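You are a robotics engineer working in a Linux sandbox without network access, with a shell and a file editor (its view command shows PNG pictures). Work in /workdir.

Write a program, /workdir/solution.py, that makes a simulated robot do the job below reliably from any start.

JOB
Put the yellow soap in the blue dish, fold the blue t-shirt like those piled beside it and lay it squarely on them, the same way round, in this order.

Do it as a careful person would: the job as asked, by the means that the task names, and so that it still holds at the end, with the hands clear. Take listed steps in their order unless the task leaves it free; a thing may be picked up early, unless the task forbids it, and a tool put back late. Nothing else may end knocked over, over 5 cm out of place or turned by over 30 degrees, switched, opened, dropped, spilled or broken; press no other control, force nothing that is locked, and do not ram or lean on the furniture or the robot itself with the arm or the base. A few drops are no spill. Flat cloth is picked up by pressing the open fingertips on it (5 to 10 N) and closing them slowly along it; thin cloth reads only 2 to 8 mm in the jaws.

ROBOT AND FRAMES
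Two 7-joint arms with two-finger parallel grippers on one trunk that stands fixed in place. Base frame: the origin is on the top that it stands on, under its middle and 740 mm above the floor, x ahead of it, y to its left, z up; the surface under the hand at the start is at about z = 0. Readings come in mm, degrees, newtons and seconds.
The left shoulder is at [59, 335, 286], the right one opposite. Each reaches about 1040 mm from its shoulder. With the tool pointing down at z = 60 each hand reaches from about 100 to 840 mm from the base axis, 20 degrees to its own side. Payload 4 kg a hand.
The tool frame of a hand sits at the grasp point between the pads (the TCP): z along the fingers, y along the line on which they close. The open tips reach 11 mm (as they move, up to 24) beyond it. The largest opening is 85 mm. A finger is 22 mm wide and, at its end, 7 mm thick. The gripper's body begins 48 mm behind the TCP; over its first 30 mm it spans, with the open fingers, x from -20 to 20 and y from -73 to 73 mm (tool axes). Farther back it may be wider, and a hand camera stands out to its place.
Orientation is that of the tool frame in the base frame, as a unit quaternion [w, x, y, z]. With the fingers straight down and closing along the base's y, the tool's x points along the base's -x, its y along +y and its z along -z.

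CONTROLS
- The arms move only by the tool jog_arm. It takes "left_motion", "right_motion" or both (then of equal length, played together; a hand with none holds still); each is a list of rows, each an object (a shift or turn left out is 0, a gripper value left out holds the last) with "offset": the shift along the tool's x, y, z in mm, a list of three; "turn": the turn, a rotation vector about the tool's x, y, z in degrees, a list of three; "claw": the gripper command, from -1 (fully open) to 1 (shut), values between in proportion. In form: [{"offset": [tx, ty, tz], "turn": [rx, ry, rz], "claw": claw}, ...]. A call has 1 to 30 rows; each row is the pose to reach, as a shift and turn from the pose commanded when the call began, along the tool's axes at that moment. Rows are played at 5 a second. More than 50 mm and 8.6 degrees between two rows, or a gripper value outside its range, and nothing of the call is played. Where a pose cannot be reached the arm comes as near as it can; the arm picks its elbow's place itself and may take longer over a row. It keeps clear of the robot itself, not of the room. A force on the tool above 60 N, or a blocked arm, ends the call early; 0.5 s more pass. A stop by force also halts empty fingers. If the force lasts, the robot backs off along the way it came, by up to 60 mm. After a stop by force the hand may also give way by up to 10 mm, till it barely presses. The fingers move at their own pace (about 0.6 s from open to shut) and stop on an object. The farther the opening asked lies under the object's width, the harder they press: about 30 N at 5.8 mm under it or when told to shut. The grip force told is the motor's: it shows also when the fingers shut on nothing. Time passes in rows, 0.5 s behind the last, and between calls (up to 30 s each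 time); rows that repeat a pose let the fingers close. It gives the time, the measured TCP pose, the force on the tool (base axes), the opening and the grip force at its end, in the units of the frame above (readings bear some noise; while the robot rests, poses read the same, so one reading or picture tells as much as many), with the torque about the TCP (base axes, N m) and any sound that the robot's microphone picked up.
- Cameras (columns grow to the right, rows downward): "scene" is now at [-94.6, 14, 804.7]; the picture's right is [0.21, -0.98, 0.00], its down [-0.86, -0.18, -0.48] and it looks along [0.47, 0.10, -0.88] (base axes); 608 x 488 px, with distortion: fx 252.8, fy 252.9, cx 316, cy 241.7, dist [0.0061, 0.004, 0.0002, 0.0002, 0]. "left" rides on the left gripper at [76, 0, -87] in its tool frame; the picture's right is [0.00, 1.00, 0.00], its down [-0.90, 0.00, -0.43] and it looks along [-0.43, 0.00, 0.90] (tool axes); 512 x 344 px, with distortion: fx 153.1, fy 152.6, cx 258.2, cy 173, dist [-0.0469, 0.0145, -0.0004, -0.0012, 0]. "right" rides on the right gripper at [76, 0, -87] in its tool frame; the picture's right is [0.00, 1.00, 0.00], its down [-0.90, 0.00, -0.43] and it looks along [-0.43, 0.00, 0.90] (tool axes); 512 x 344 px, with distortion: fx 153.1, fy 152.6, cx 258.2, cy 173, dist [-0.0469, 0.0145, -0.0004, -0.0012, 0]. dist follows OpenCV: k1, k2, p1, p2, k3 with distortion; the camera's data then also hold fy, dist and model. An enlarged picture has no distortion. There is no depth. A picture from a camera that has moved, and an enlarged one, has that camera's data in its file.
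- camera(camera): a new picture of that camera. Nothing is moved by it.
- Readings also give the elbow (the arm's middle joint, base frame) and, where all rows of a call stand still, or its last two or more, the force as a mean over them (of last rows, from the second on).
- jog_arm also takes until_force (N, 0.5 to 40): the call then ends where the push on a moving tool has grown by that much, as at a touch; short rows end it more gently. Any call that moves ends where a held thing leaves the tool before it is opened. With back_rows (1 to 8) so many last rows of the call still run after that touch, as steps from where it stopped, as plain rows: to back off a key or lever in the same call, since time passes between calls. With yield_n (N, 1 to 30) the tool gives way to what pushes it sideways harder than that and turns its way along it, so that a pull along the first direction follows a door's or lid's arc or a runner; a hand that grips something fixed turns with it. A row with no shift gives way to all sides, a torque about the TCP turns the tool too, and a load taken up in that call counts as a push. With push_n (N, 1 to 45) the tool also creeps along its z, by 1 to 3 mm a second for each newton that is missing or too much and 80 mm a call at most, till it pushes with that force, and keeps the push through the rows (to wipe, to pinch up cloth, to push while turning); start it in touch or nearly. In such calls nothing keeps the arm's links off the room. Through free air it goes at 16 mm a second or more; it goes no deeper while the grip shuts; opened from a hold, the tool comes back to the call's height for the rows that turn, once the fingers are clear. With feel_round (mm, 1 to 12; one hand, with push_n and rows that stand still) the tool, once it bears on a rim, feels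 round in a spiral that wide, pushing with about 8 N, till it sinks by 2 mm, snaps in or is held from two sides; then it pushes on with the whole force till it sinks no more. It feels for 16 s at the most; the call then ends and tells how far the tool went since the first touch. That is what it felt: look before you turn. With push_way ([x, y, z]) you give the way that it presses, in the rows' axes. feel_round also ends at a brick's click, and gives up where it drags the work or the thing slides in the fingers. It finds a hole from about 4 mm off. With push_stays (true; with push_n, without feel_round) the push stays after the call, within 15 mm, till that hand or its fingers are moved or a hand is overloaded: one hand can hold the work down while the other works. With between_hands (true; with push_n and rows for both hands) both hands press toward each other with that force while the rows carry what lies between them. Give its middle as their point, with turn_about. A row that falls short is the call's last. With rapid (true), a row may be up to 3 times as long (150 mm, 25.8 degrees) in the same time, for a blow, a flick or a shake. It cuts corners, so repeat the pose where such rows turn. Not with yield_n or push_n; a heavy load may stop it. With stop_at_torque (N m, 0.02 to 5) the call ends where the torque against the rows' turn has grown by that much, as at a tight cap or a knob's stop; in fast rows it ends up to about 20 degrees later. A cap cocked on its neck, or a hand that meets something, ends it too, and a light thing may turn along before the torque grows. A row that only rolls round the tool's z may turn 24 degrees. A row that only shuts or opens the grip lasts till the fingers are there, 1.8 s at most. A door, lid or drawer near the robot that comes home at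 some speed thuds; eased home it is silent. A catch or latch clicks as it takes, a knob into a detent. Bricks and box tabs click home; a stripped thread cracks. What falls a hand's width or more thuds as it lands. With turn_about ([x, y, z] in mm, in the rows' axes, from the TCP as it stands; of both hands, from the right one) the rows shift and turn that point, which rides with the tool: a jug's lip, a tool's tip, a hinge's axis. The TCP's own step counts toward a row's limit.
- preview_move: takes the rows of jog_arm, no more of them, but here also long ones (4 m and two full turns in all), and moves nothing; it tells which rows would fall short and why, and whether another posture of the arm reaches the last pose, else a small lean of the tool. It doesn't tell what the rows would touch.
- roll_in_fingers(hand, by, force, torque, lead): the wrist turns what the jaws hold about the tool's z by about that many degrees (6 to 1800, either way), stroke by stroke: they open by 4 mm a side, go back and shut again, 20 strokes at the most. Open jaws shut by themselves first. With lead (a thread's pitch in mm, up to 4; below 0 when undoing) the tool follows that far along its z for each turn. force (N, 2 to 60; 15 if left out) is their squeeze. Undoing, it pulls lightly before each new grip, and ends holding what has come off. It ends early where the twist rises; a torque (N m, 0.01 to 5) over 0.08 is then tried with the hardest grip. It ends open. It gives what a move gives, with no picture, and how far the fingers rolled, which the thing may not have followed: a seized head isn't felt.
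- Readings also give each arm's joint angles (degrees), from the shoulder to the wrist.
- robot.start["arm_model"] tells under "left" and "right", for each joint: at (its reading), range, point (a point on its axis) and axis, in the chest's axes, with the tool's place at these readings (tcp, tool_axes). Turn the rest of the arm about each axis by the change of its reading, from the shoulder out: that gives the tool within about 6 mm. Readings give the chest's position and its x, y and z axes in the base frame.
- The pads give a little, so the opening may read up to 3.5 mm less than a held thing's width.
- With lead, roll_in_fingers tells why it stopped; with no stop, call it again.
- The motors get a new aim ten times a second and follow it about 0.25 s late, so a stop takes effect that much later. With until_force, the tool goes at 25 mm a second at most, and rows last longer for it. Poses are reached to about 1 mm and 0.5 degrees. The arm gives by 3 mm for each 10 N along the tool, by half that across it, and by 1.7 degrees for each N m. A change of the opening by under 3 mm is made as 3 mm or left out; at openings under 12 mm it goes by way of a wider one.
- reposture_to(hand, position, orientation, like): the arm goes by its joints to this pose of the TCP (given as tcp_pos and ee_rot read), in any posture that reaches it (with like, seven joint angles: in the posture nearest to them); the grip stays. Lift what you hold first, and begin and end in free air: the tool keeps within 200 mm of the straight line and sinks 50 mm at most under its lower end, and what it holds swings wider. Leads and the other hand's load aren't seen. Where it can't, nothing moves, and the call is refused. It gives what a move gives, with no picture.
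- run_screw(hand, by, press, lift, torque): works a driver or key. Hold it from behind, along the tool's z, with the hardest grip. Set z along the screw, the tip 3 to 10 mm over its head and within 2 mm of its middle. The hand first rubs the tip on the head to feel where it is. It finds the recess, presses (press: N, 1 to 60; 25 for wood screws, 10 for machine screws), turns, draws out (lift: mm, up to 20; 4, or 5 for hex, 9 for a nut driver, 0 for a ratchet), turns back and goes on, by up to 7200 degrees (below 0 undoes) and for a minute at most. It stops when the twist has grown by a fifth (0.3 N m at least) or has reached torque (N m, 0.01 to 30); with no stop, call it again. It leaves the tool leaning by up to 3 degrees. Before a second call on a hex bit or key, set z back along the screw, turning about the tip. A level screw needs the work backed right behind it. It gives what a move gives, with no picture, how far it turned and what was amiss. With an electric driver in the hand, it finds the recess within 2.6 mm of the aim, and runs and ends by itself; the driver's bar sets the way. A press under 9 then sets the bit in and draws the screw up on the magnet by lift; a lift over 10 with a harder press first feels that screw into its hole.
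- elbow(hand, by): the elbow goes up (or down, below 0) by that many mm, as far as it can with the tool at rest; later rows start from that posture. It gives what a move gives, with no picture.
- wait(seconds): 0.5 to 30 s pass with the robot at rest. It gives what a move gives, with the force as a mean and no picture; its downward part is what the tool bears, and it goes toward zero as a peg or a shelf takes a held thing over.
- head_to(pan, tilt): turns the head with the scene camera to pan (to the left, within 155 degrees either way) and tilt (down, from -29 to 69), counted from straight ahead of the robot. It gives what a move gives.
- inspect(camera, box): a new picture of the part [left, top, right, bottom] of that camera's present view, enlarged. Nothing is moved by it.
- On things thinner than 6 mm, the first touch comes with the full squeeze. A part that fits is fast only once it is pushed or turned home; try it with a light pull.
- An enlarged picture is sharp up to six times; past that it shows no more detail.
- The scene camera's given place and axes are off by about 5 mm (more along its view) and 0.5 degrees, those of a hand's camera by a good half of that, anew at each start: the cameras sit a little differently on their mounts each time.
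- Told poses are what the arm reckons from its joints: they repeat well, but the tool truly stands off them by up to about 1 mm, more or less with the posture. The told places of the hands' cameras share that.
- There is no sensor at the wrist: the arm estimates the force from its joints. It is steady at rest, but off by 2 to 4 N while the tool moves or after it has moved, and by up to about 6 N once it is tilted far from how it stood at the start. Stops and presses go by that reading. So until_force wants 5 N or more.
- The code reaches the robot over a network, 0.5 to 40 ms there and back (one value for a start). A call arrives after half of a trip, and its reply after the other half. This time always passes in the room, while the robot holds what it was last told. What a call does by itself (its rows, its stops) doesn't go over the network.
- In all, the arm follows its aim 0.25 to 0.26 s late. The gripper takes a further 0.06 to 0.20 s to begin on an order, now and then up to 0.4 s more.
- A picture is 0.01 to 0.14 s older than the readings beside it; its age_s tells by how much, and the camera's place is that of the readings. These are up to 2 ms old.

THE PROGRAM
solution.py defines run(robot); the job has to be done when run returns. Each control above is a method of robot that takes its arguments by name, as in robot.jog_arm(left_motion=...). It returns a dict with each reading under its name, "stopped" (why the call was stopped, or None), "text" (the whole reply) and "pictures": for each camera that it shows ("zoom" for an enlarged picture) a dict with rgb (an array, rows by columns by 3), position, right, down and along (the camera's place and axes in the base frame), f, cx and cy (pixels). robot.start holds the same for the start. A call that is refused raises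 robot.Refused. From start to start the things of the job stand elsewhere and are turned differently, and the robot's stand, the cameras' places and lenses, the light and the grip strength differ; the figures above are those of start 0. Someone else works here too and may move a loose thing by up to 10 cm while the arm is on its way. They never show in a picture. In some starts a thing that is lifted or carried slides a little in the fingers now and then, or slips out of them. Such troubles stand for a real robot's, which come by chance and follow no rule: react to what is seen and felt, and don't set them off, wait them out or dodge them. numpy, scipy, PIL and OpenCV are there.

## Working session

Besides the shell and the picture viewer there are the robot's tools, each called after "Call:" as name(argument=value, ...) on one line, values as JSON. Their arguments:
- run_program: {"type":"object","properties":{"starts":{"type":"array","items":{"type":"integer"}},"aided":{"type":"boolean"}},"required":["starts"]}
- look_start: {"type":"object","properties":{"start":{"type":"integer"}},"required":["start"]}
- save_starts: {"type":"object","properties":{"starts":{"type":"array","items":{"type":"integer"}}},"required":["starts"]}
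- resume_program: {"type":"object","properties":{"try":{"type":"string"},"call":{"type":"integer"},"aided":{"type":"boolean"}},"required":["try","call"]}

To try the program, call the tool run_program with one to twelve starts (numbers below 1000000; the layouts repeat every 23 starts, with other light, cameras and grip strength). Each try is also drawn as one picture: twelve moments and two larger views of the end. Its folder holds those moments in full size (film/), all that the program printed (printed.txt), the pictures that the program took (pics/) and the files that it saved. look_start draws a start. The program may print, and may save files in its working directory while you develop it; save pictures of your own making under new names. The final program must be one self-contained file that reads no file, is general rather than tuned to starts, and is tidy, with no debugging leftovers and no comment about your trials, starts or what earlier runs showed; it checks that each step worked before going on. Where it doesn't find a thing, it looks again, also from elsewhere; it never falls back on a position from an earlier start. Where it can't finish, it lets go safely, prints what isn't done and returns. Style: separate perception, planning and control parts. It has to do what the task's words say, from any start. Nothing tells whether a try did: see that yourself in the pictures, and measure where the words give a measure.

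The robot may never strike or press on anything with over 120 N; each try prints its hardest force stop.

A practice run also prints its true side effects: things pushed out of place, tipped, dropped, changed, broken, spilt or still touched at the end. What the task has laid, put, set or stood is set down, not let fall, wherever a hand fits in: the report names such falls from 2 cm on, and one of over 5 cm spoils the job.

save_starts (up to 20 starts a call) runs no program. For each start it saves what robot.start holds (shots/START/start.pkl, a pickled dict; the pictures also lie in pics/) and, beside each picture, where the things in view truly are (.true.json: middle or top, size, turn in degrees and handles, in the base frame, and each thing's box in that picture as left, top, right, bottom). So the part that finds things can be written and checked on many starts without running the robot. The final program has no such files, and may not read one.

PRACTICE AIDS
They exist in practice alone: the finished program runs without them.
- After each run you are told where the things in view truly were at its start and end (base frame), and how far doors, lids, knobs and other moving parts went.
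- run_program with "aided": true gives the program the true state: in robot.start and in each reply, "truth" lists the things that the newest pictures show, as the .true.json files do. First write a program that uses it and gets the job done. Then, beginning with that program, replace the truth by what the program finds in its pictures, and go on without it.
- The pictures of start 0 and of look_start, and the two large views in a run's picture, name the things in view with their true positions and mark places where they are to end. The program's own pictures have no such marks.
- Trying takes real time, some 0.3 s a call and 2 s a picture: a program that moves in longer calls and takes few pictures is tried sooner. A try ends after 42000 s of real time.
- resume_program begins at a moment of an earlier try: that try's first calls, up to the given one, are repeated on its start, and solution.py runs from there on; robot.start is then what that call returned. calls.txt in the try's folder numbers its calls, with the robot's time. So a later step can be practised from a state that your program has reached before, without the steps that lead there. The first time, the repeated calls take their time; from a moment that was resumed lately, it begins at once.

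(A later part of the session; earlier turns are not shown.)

View /workdir/dev/m.png

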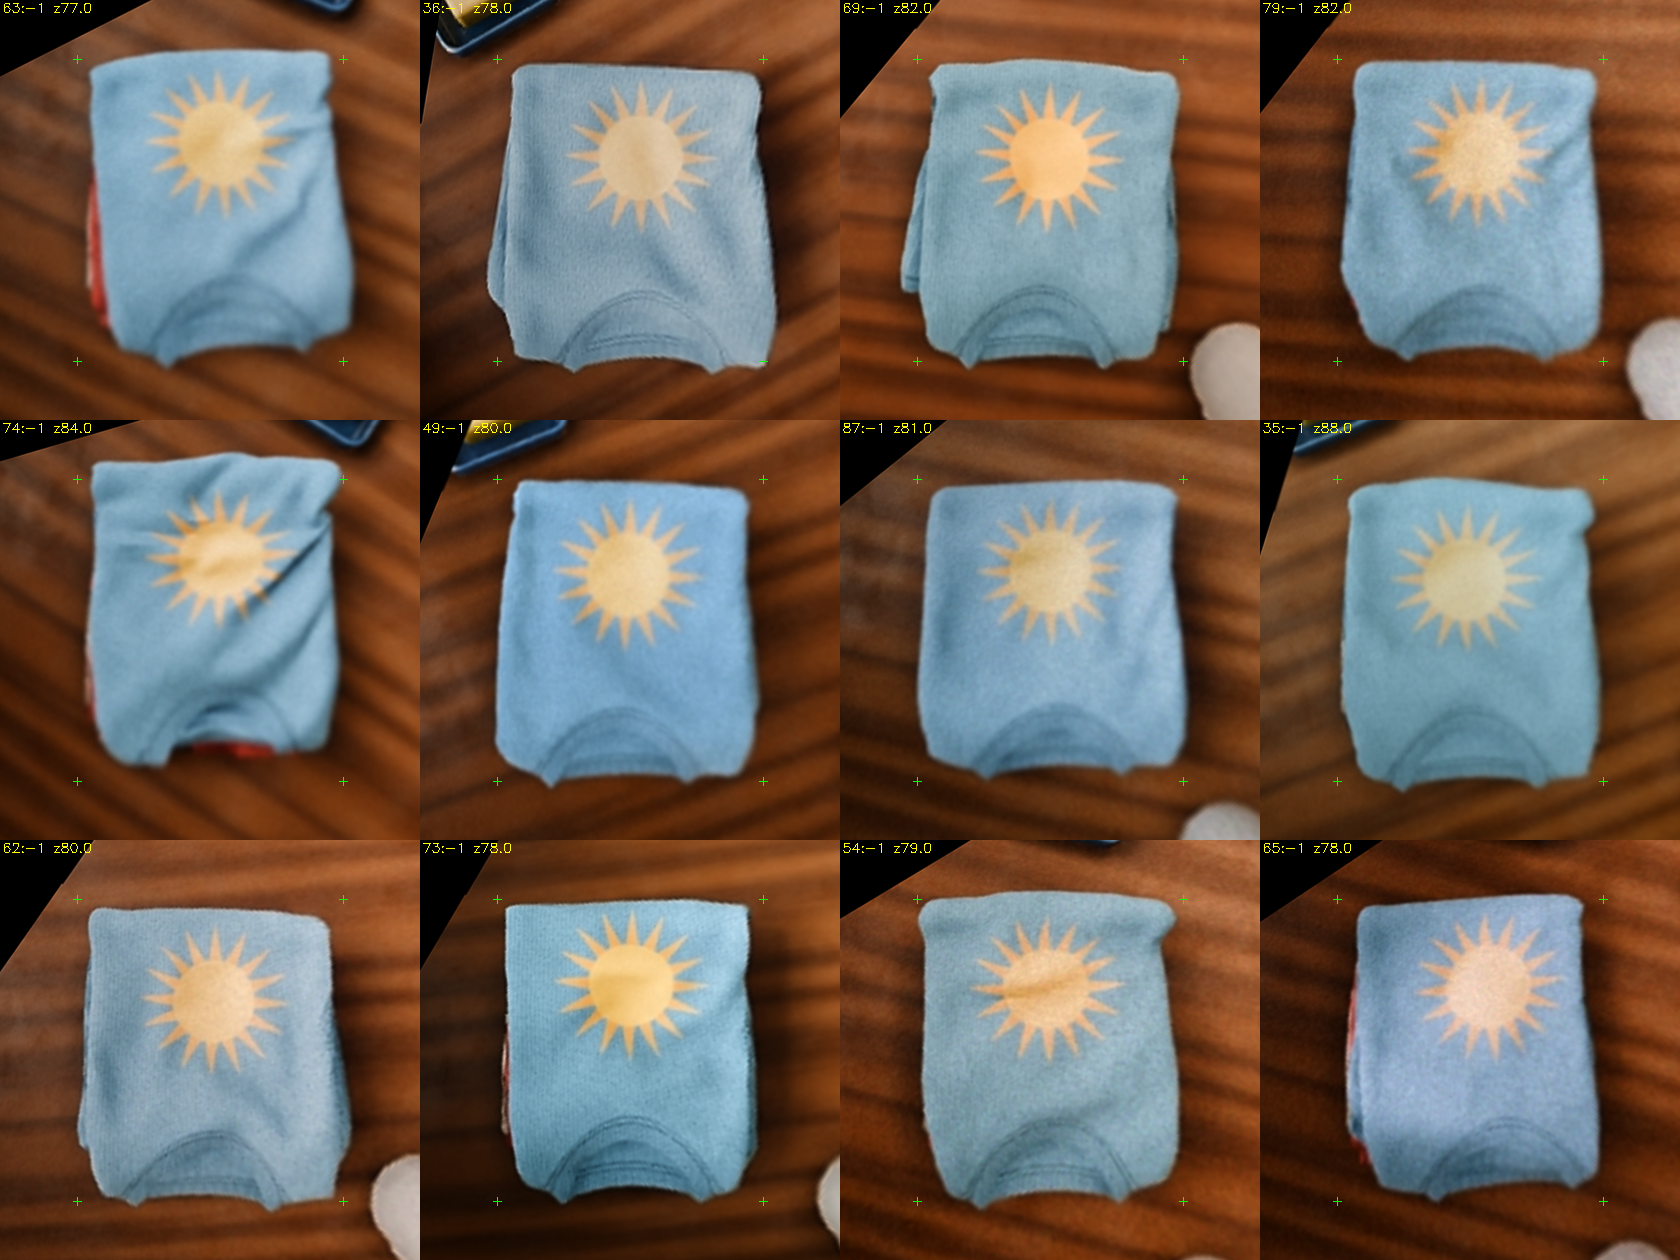

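```bash
cd /workdir; sed -n 22,85p runs/027_start79/log.txt | cut -c1-230; echo; tail -22 runs/027_start74/log.txt | cut -c1-250; grep -h -B3 "left the tool" runs/027_start{69,73,87}/log.txt | grep " L\[" | cut -c1-150
```

```text
23 rep t=72.4 real=200 L[444, 542, 141] F[0, 1, 1] w=85.3 g=0.0 E212 
SEEN dish [496, 569] [90, 124, 90] truth {'centre': [495, 570, 11], 'size': [120, 90, 22], 'yaw': 90, 'tilt': 0, 'foot_top_z': [0, 22]}
25 jog t=74.6 real=207 L[381, 403, 138] F[2, 1, 2] w=85.3 g=0.1 E174 
SEEN soap [437, 414] [173, 75, 45] truth {'centre': [436, 415, 15], 'size': [45, 75, 30], 'yaw': 83, 'tilt': 0, 'foot_top_z': [0, 30]}
27 jog t=76.7 real=213 L[378, 422, 123] F[1, -1, 1] w=85.3 g=0.0 E181 
28 jog t=77.6 real=215 L[376, 421, 88] F[1, 0, 2] w=85.3 g=0.1 E207 
30 jog t=78.8 real=220 L[437, 414, 68] F[1, 1, 1] w=69.4 g=0.0 E262 
31 jog t=81.5 real=228 L[437, 414, 27] F[1, 1, 1] w=69.4 g=0.1 E295 until_force 
32 jog t=83.3 real=235 L[437, 414, 27] F[1, 1, 1] w=44.9 g=39.7 E295 
33 jog t=86.5 real=248 L[491, 482, 73] F[0, 1, 1] w=8.8 g=3.2 E299 stopped in row 15 (left hand): the held thing left the tool; the commanded pose is now the measured one
34 jog t=87.9 real=252 L[491, 482, 73] F[0, 0, 1] w=53.7 g=0.1 E299 
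35 jog t=88.8 real=255 L[491, 482, 120] F[1, 0, 1] w=53.7 g=0.1 E272 
36 jog t=92.2 real=264 L[446, 541, 141] F[1, 0, 1] w=85.3 g=0.1 E221 
37 rep t=93.1 real=266 L[446, 540, 141] F[1, -1, 0] w=85.3 g=0.1 E214 
SEEN dish [496, 569] [90, 124, 90] truth {'centre': [495, 571, 11], 'size': [120, 90, 22], 'yaw': 90, 'tilt': 0, 'foot_top_z': [0, 22]}
39 jog t=95.1 real=272 L[436, 447, 139] F[2, 0, 1] w=85.3 g=0.0 E210 
SEEN soap [491, 460] [57, 75, 46] truth {'centre': [490, 461, 15], 'size': [45, 75, 30], 'yaw': 147, 'tilt': 0, 'foot_top_z': [0, 30]}
41 jog t=97.7 real=280 L[459, 411, 123] F[1, 1, 1] w=85.3 g=0.0 E243 
42 rep t=98.9 real=282 L[460, 411, 123] F[0, 1, 1] w=85.3 g=0.1 E239 
43 jog t=99.8 real=285 L[457, 408, 88] F[1, 0, 2] w=85.3 g=0.1 E261 
45 jog t=101.0 real=289 L[492, 461, 69] F[1, 0, 0] w=70.4 g=0.0 E287 
46 jog t=103.8 real=296 L[492, 461, 27] F[1, 1, 2] w=70.4 g=0.1 E313 until_force 
47 jog t=105.6 real=300 L[492, 461, 27] F[0, 0, 2] w=44.9 g=40.0 E313 
48 jog t=107.1 real=304 L[495, 478, 73] F[0, 0, 1] w=0.0 g=31.2 E288 stopped in row 6 (left hand): the held thing left the tool; the commanded pose is now the measured one
49 jog t=108.4 real=308 L[495, 478, 73] F[1, 0, 2] w=53.7 g=0.1 E288 
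50 jog t=110.1 real=311 L[494, 478, 119] F[0, 1, 1] w=53.7 g=0.1 E263 
51 jog t=113.4 real=318 L[446, 541, 141] F[1, 0, 1] w=85.3 g=0.1 E204 
52 rep t=114.5 real=321 L[446, 540, 140] F[0, 0, 2] w=85.3 g=0.1 E214 
SEEN dish [496, 568] [90, 124, 90] truth {'centre': [495, 571, 11], 'size': [120, 90, 22], 'yaw': 90, 'tilt': 0, 'foot_top_z': [0, 22]}
54 jog t=116.6 real=326 L[434, 449, 138] F[1, 0, 2] w=85.3 g=0.1 E208 
SEEN soap [488, 463] [56, 75, 46] truth {'centre': [486, 464, 15], 'size': [45, 75, 30], 'yaw': 146, 'tilt': 0, 'foot_top_z': [0, 30]}
56 jog t=120.0 real=333 L[454, 414, 124] F[0, 2, 0] w=85.3 g=0.0 E238 
57 rep t=121.0 real=336 L[454, 415, 124] F[0, 0, 0] w=85.3 g=0.0 E235 
58 jog t=121.9 real=338 L[453, 411, 88] F[0, 1, 1] w=85.3 g=0.1 E259 
60 jog t=123.2 real=343 L[488, 464, 68] F[0, 0, 2] w=70.4 g=0.1 E285 
61 jog t=125.9 real=351 L[488, 464, 26] F[0, 1, 1] w=70.4 g=0.0 E312 until_force 
62 jog t=127.7 real=359 L[488, 464, 27] F[0, 0, 1] w=45.2 g=39.0 E312 
63 jog t=128.8 real=364 L[491, 472, 73] F[1, 0, 2] w=22.8 g=2.7 E286 stopped in row 4 (left hand): the held thing left the tool; the commanded pose is now the measured one
64 jog t=130.4 real=369 L[491, 472, 73] F[0, 0, 2] w=54.7 g=0.1 E286 
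65 jog t=131.3 real=371 L[490, 472, 121] F[1, 0, 1] w=54.7 g=0.1 E258 
66 jog t=134.5 real=383 L[446, 541, 140] F[1, 1, 1] w=84.7 g=0.1 E206 
67 rep t=135.5 real=387 L[446, 540, 141] F[0, 0, 1] w=84.7 g=0.0 E213 
SEEN dish [496, 568] [90, 124, 90] truth {'centre': [495, 571, 11], 'size': [120, 90, 22], 'yaw': 90, 'tilt': 0, 'foot_top_z': [0, 22]}
69 jog t=137.5 real=395 L[432, 446, 139] F[0, 2, 1] w=84.7 g=0.0 E206 
SEEN soap [487, 461] [60, 75, 46] truth {'centre': [486, 462, 15], 'size': [45, 75, 30], 'yaw': 150, 'tilt': 0, 'foot_top_z': [0, 30]}
71 jog t=140.1 real=403 L[457, 409, 123] F[0, 1, 1] w=84.7 g=0.0 E241 
72 rep t=141.3 real=409 L[457, 409, 123] F[1, 1, 0] w=84.7 g=0.1 E237 
73 jog t=142.3 real=414 L[456, 407, 88] F[1, 1, 2] w=84.7 g=0.1 E260 
75 jog t=143.5 real=422 L[487, 462, 68] F[1, 1, 1] w=70.0 g=0.2 E284 
76 jog t=146.2 real=436 L[487, 461, 26] F[0, 0, 2] w=70.0 g=0.1 E310 until_force 
77 jog t=147.8 real=448 L[487, 461, 27] F[1, 0, 1] w=44.9 g=39.9 E310 
78 jog t=149.7 real=461 L[496, 487, 72] F[0, 0, 0] w=44.9 g=39.8 E291 
80 jog t=151.4 real=475 L[496, 568, 59] F[1, 0, 1] w=44.9 g=39.7 E289 
81 jog t=154.5 real=498 L[496, 569, 31] F[1, 0, 2] w=44.9 g=39.4 E304 until_force stopped in row 13 (left hand): the force on the tool changed by as much as was asked; the commanded pose now lies on the row's line, as far along as
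82 jog t=155.6 real=505 L[496, 569, 31] F[0, 0, 1] w=54.1 g=0.0 E304 
83 jog t=157.3 real=514 L[496, 569, 119] F[1, 1, 1] w=54.1 g=0.1 E264 
84 jog t=160.7 real=529 L[445, 540, 141] F[1, 0, 0] w=85.3 g=0.0 E203 
85 rep t=161.9 real=536 L[446, 540, 141] F[1, 1, 1] w=85.3 g=0.0 E214 
SEEN dish [496, 570] [90, 124, 94] truth {'centre': [496, 571, 11], 'size': [120, 90, 22], 'yaw': 90, 'tilt': 0, 'foot_top_z': [0, 22]}
87 jog t=167.1 real=563 L[315, 135, 457] F[0, 2, 0] w=85.3 g=0.0 E80 
88 rep t=169.1 real=573 L[318, 134, 456] F[0, 1, 0] w=85.3 g=0.2 E108 
SEEN blue t-shirt [316, 64] [0, 508, 552] truth {'centre': [301, 69, 2], 'corners': [[155, 334, 3], [193, -213, 3], [573, -94, 3], [547, 269, 2]], 'top_z': 7, 'own_corners': [[547, 269, 2], [573, -94, 3], [193, -213, 3], [155, 334
90 jog t=173.6 real=592 R[552, -87, 127] F[-1, 1, 0] w=40.1 g=0.1 E108 
91 rep t=176.2 real=604 R[552, -87, 126] F[-1, -1, -1] w=40.1 g=0.0 E108 

SEEN blue t-shirt [448, 104] [0, 252, 210] truth {'centre': [433, 99, 12], 'corners': [[325, 6, 9], [545, 3, 8], [559, 179, 13], [334, 205, 8]], 'top_z': 34, 'own_corners': [[553, 70, 4], [552, 118, 4], [454, 44, 6], [461, 162, 9]], 'lies_open': 0, '
103 jog t=285.0 real=2827 L[220, 514, 292] F[2, 1, -2] w=85.3 g=0.0 E14 
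104 rep t=291.0 real=2840 L[219, 514, 294] F[-1, 3, -2] w=85.3 g=0.1 E177 
SEEN pile [249, 544] [31, 233, 211] truth {'centre': [248, 542, 31], 'size': [215, 244, 21], 'yaw': 122, 'tilt': 0, 'foot_top_z': [21, 41]}
106 jog t=297.7 real=2859 L[338, 169, 132] F[2, 1, -1] w=54.1 g=0.1 E122 
107 rep t=304.5 real=2878 L[340, 169, 132] F[1, 2, -2] w=54.1 g=0.0 E202 
108 jog t=310.3 real=2899 R[333, 33, 134] F[1, -1, 0] w=54.4 g=0.0 E202 
109 rep t=312.1 real=2906 R[334, 33, 134] F[1, 0, 0] w=54.4 g=0.1 E202 
110 jog t=313.7 real=2938 L[339, 169, 31] F[2, 0, 1] w=54.1 g=0.2 R[334, 34, 34] F[1, 1, 2] w=54.4 g=0.1 E284 
111 jog t=317.2 real=3187 L[365, 167, 32] F[0, 0, 8] w=7.1 g=36.1 R[358, 35, 33] F[-2, 1, 8] w=7.5 g=21.2 E293 push_n 
112 jog t=318.0 real=3252 L[366, 168, 51] F[2, -2, -3] w=6.8 g=36.0 R[362, 29, 48] F[2, 2, 1] w=7.1 g=20.2 E279 
113 jog t=323.9 real=3714 L[244, 615, 314] F[3, -1, -2] w=6.8 g=34.6 R[307, 489, 306] F[0, 4, 0] w=7.1 g=19.6 E84 
114 jog t=329.2 real=4295 L[309, 652, 81] F[-1, -2, 0] w=6.8 g=34.1 R[363, 520, 84] F[0, 3, 1] w=7.1 g=19.5 E305 
115 jog t=331.8 real=4470 L[340, 672, 164] F[1, 0, -4] w=40.8 g=0.0 R[392, 537, 182] F[1, 0, 3] w=40.1 g=0.1 E298 
116 jog t=337.6 real=4489 R[634, 7, 205] F[1, 2, 0] w=85.3 g=0.1 E299 
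117 jog t=342.5 real=4504 R[391, -431, 233] F[2, 0, 0] w=85.3 g=0.0 E299 
118 rep t=344.1 real=4511 R[392, -431, 233] F[-1, 1, 1] w=85.3 g=0.0 E299 
119 jog t=347.5 real=4523 L[219, 511, 300] F[2, 1, -2] w=85.3 g=0.0 E14 
120 rep t=354.1 real=4546 L[220, 511, 299] F[2, 0, -3] w=85.3 g=0.1 E175 
SEEN blue t-shirt [268, 553] [0, 296, 280] truth {'centre': [274, 555, 58], 'corners': [[117, 555, 51], [216, 411, 52], [405, 520, 60], [308, 687, 70]], 'top_z': 84, 'own_corners': [[223, 452, 44], [188, 546, 45], [239, 483, 62], [224, 574, 55]], 'li
122 jog t=357.0 real=4556 L[391, 431, 233] F[0, 1, -1] w=85.3 g=0.0 E206 
123 rep t=359.8 real=4564 L[391, 431, 233] F[1, -1, -1] w=85.3 g=0.1 E145 
31 jog t=79.7 real=217 L[491, 410, 69] F[2, -2, 0] w=70.4 g=0.1 E294 
32 jog t=82.4 real=225 L[491, 410, 26] F[2, -1, 1] w=70.4 g=0.1 E321 until_force 
33 jog t=84.2 real=230 L[491, 410, 26] F[2, -2, 1] w=44.8 g=32.0 E321 
34 jog t=85.5 real=235 L[492, 420, 73] F[2, -2, 0] w=0.0 g=18.7 E292 stopped in row 5 (left hand): the held thing left the tool; the commanded pose is
31 jog t=76.1 real=215 L[400, 342, 69] F[-1, -1, 0] w=70.5 g=0.0 E257 
32 jog t=78.8 real=220 L[401, 342, 27] F[-1, -1, 0] w=70.5 g=0.0 E297 until_force 
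33 jog t=80.2 real=224 L[401, 342, 26] F[-2, -1, 3] w=44.8 g=19.4 E297 
34 jog t=81.4 real=229 L[413, 362, 72] F[-1, -1, 1] w=0.0 g=3.0 E255 stopped in row 4 (left hand): the held thing left the tool; the commanded pose is
30 jog t=84.6 real=252 L[522, 394, 69] F[0, 2, 2] w=69.2 g=0.1 E310 
31 jog t=87.3 real=260 L[521, 394, 27] F[-1, 2, 2] w=69.2 g=0.0 E335 until_force 
32 jog t=89.0 real=264 L[522, 394, 28] F[-1, 1, 2] w=45.1 g=36.4 E335 
33 jog t=90.3 real=269 L[515, 422, 73] F[-2, 1, 1] w=19.3 g=2.7 E303 stopped in row 5 (left hand): the held thing left the tool; the commanded pose is
```

```bash
cd /workdir; python dev/cl.py 027 6 330 280 3 63 36 69 79 74 49 87 35 62 73 54 65; cp dev/m.png dev/m1.png;  python dev/cl.py 027 6 330 170 5 63 36 69 79 74 49 87 35 62 73 54 65; python -c "
import cv2,numpy as np
cv2.imwrite('dev/m.png',np.vstack([cv2.imread('dev/m1.png'),cv2.imread('dev/m.png')]))"
```

```text
(no output)
```

View /workdir/dev/m.png

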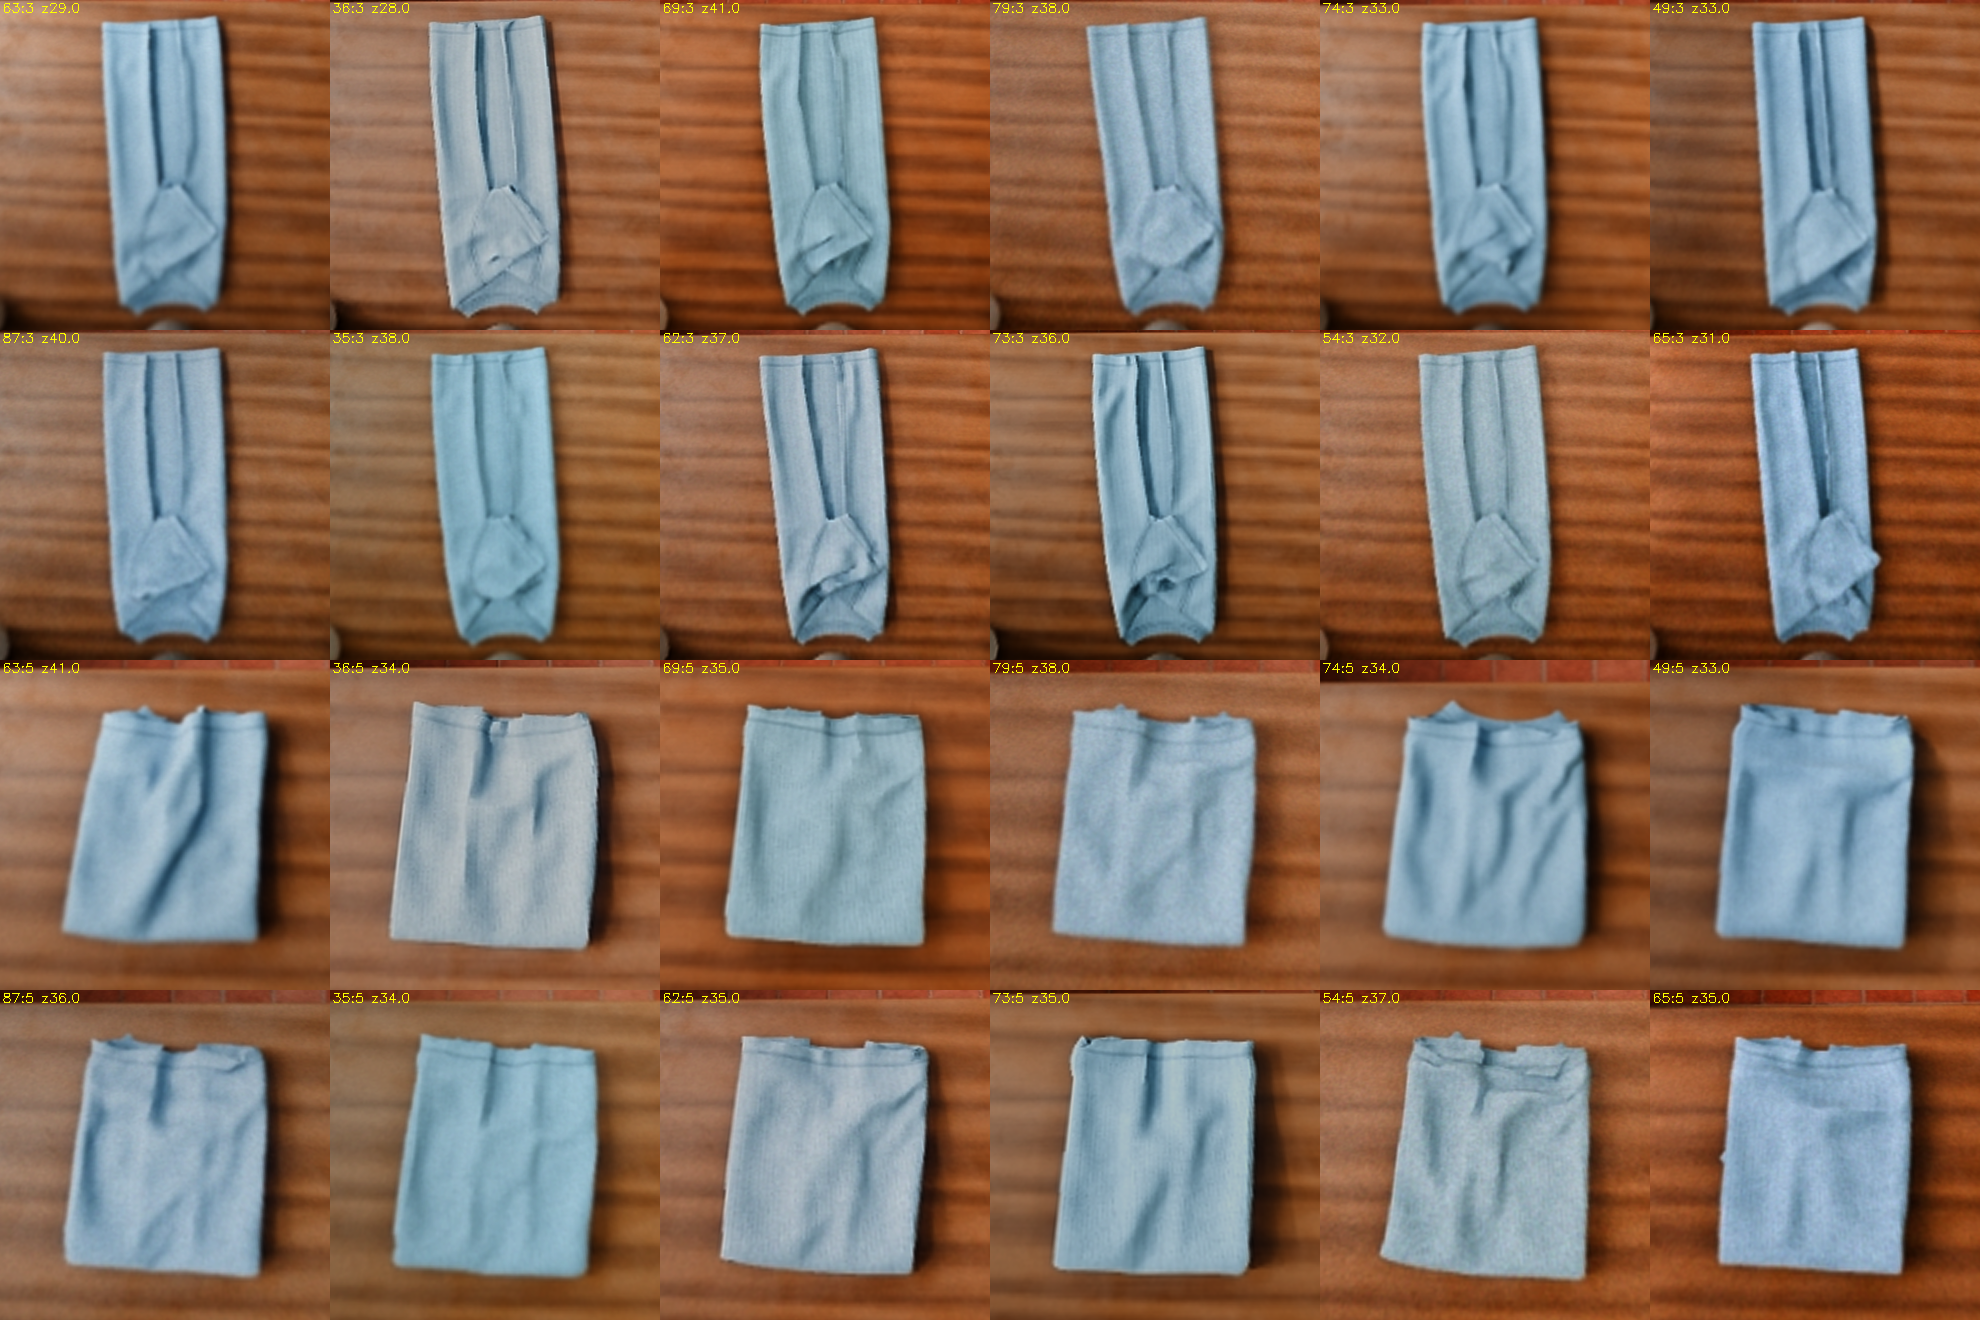

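```bash
cd /workdir; ls; ls src dev; cat src/build.sh; wc -l src/*.py; diff -r src dev/src_024
```

```text
dev
pics
runs
shots
solution.py
src
start0
dev:
back.py
bias.py
chk.py
chk2.py
cl.py
collect.py
corn.py
e1.py
e2.py
e3.py
e4.py
e5.py
ed.py
extra.py
fake.py
fake2.py
fake3.py
feas.py
feas2.py
fin.py
fold0.py
fold1.py
grips.sh
hemv.py
kin.py
land.py
last.sh
leans.py
lib0.py
log.py
m.png
m1.png
mont.py
o_air.py
o_plain.py
o_r1.py
o_soap.py
o_t1.py
o_v1.py
o_v2.py
o_v3.py
o_v4.py
o_v5.py
o_v6.py
o_v7.py
o_v8.py
o_v9.py
ortho.py
own.py
pall.py
pk.py
pl.py
prof.py
pshow.py
ptest.py
res.py
room.py
rooms.py
scenes0.png
scenes1.png
sf.py
skew.py
slv.py
soapf.py
sol_e5.py
solution_024.py
sq.py
src_024
st.py
st2.py
stats.py
swd.py
swt.py
swt2.py
swv.py
sym.py
t1.py
tfeas.py
top.py
views.py
vm.py
wing.py
wing2.py
wvar.py

src:
a_geometry.py
b_perception.py
build.sh
c_arms.py
d_plans.py
e_control.py
f_job.py
#!/bin/sh
# build.sh [overlay]: solution.py from the parts, with a practice overlay if given
cd /workdir; cat src/a_geometry.py src/b_perception.py src/c_arms.py src/d_plans.py src/e_control.py src/f_job.py $@ > solution.py
  136 src/a_geometry.py
  317 src/b_perception.py
  193 src/c_arms.py
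  178 src/d_plans.py
  201 src/e_control.py
  244 src/f_job.py
 1269 total
diff -r src/d_plans.py dev/src_024/d_plans.py
23c23
< SPREAD, HEM_TAPER, SHOULDER_TAPER = 4.0, 1.6, 2.5
---
> CREASE_ALLOWANCE, HEM_TAPER = 0.5, 6.0
79c79
<     What lies folded already is left alone. The crease slants inward at both ends, which spread when the shirt hangs.
---
>     What lies folded already is left alone. The hem goes in a little farther, so that it will lie hidden.
81,87c81,85
<     near = 'left' if side * crease.across[1] > 0 else 'right'
<     paths = {}
<     for hand, edge, slant in ((near, hem_corner, -HEM_TAPER), (OTHER[near], cuff, SHOULDER_TAPER)):
<         outward = heading(crease.yaw + side * (90 + slant))
<         if edge and (edge.point - crease.origin) @ outward > SIDE_PINCH.inset + 10:
<             paths[hand] = plan_flap(edge.point, edge.outward, crease.origin, outward, SIDE_PINCH, drag)
<     return paths
---
>     outward = side * crease.across
>     near = 'left' if outward[1] > 0 else 'right'
>     grips = {near: (hem_corner, crease.origin - HEM_TAPER * outward), OTHER[near]: (cuff, crease.origin)}
>     return {hand: plan_flap(edge.point, edge.outward, line, outward, SIDE_PINCH, drag)
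>             for hand, (edge, line) in grips.items() if edge and (edge.point - line) @ outward > SIDE_PINCH.inset + 10}
diff -r src/f_job.py dev/src_024/f_job.py
157,159c157,159
<         width = self.pile.width - SPREAD
<         self.fold_side(first, body.local(left.origin)[1] + width / 2, first * 10 - neck[1])
<         self.fold_side(-first, width, 0.0)
---
>         flap = body.local(left.origin)[1] - self.pile.width / 2 - CREASE_ALLOWANCE
>         self.fold_side(first, flap, first * 10 - neck[1])
>         self.fold_side(-first, flap, 0.0)
161,162c161,162
<     def fold_side(self, side, width, drag):
<         """Fold this side in so that this width remains, having drawn the shirt to the left by `drag`."""
---
>     def fold_side(self, side, flap, drag):
>         """Fold in a flap this wide, having drawn the shirt to the left by `drag`."""
168c168
<         remaining, skew = side * width, wrap(near.yaw - far.yaw)
---
>         remaining, skew = far.local(near.origin)[1] - side * flap, wrap(near.yaw - far.yaw)
```

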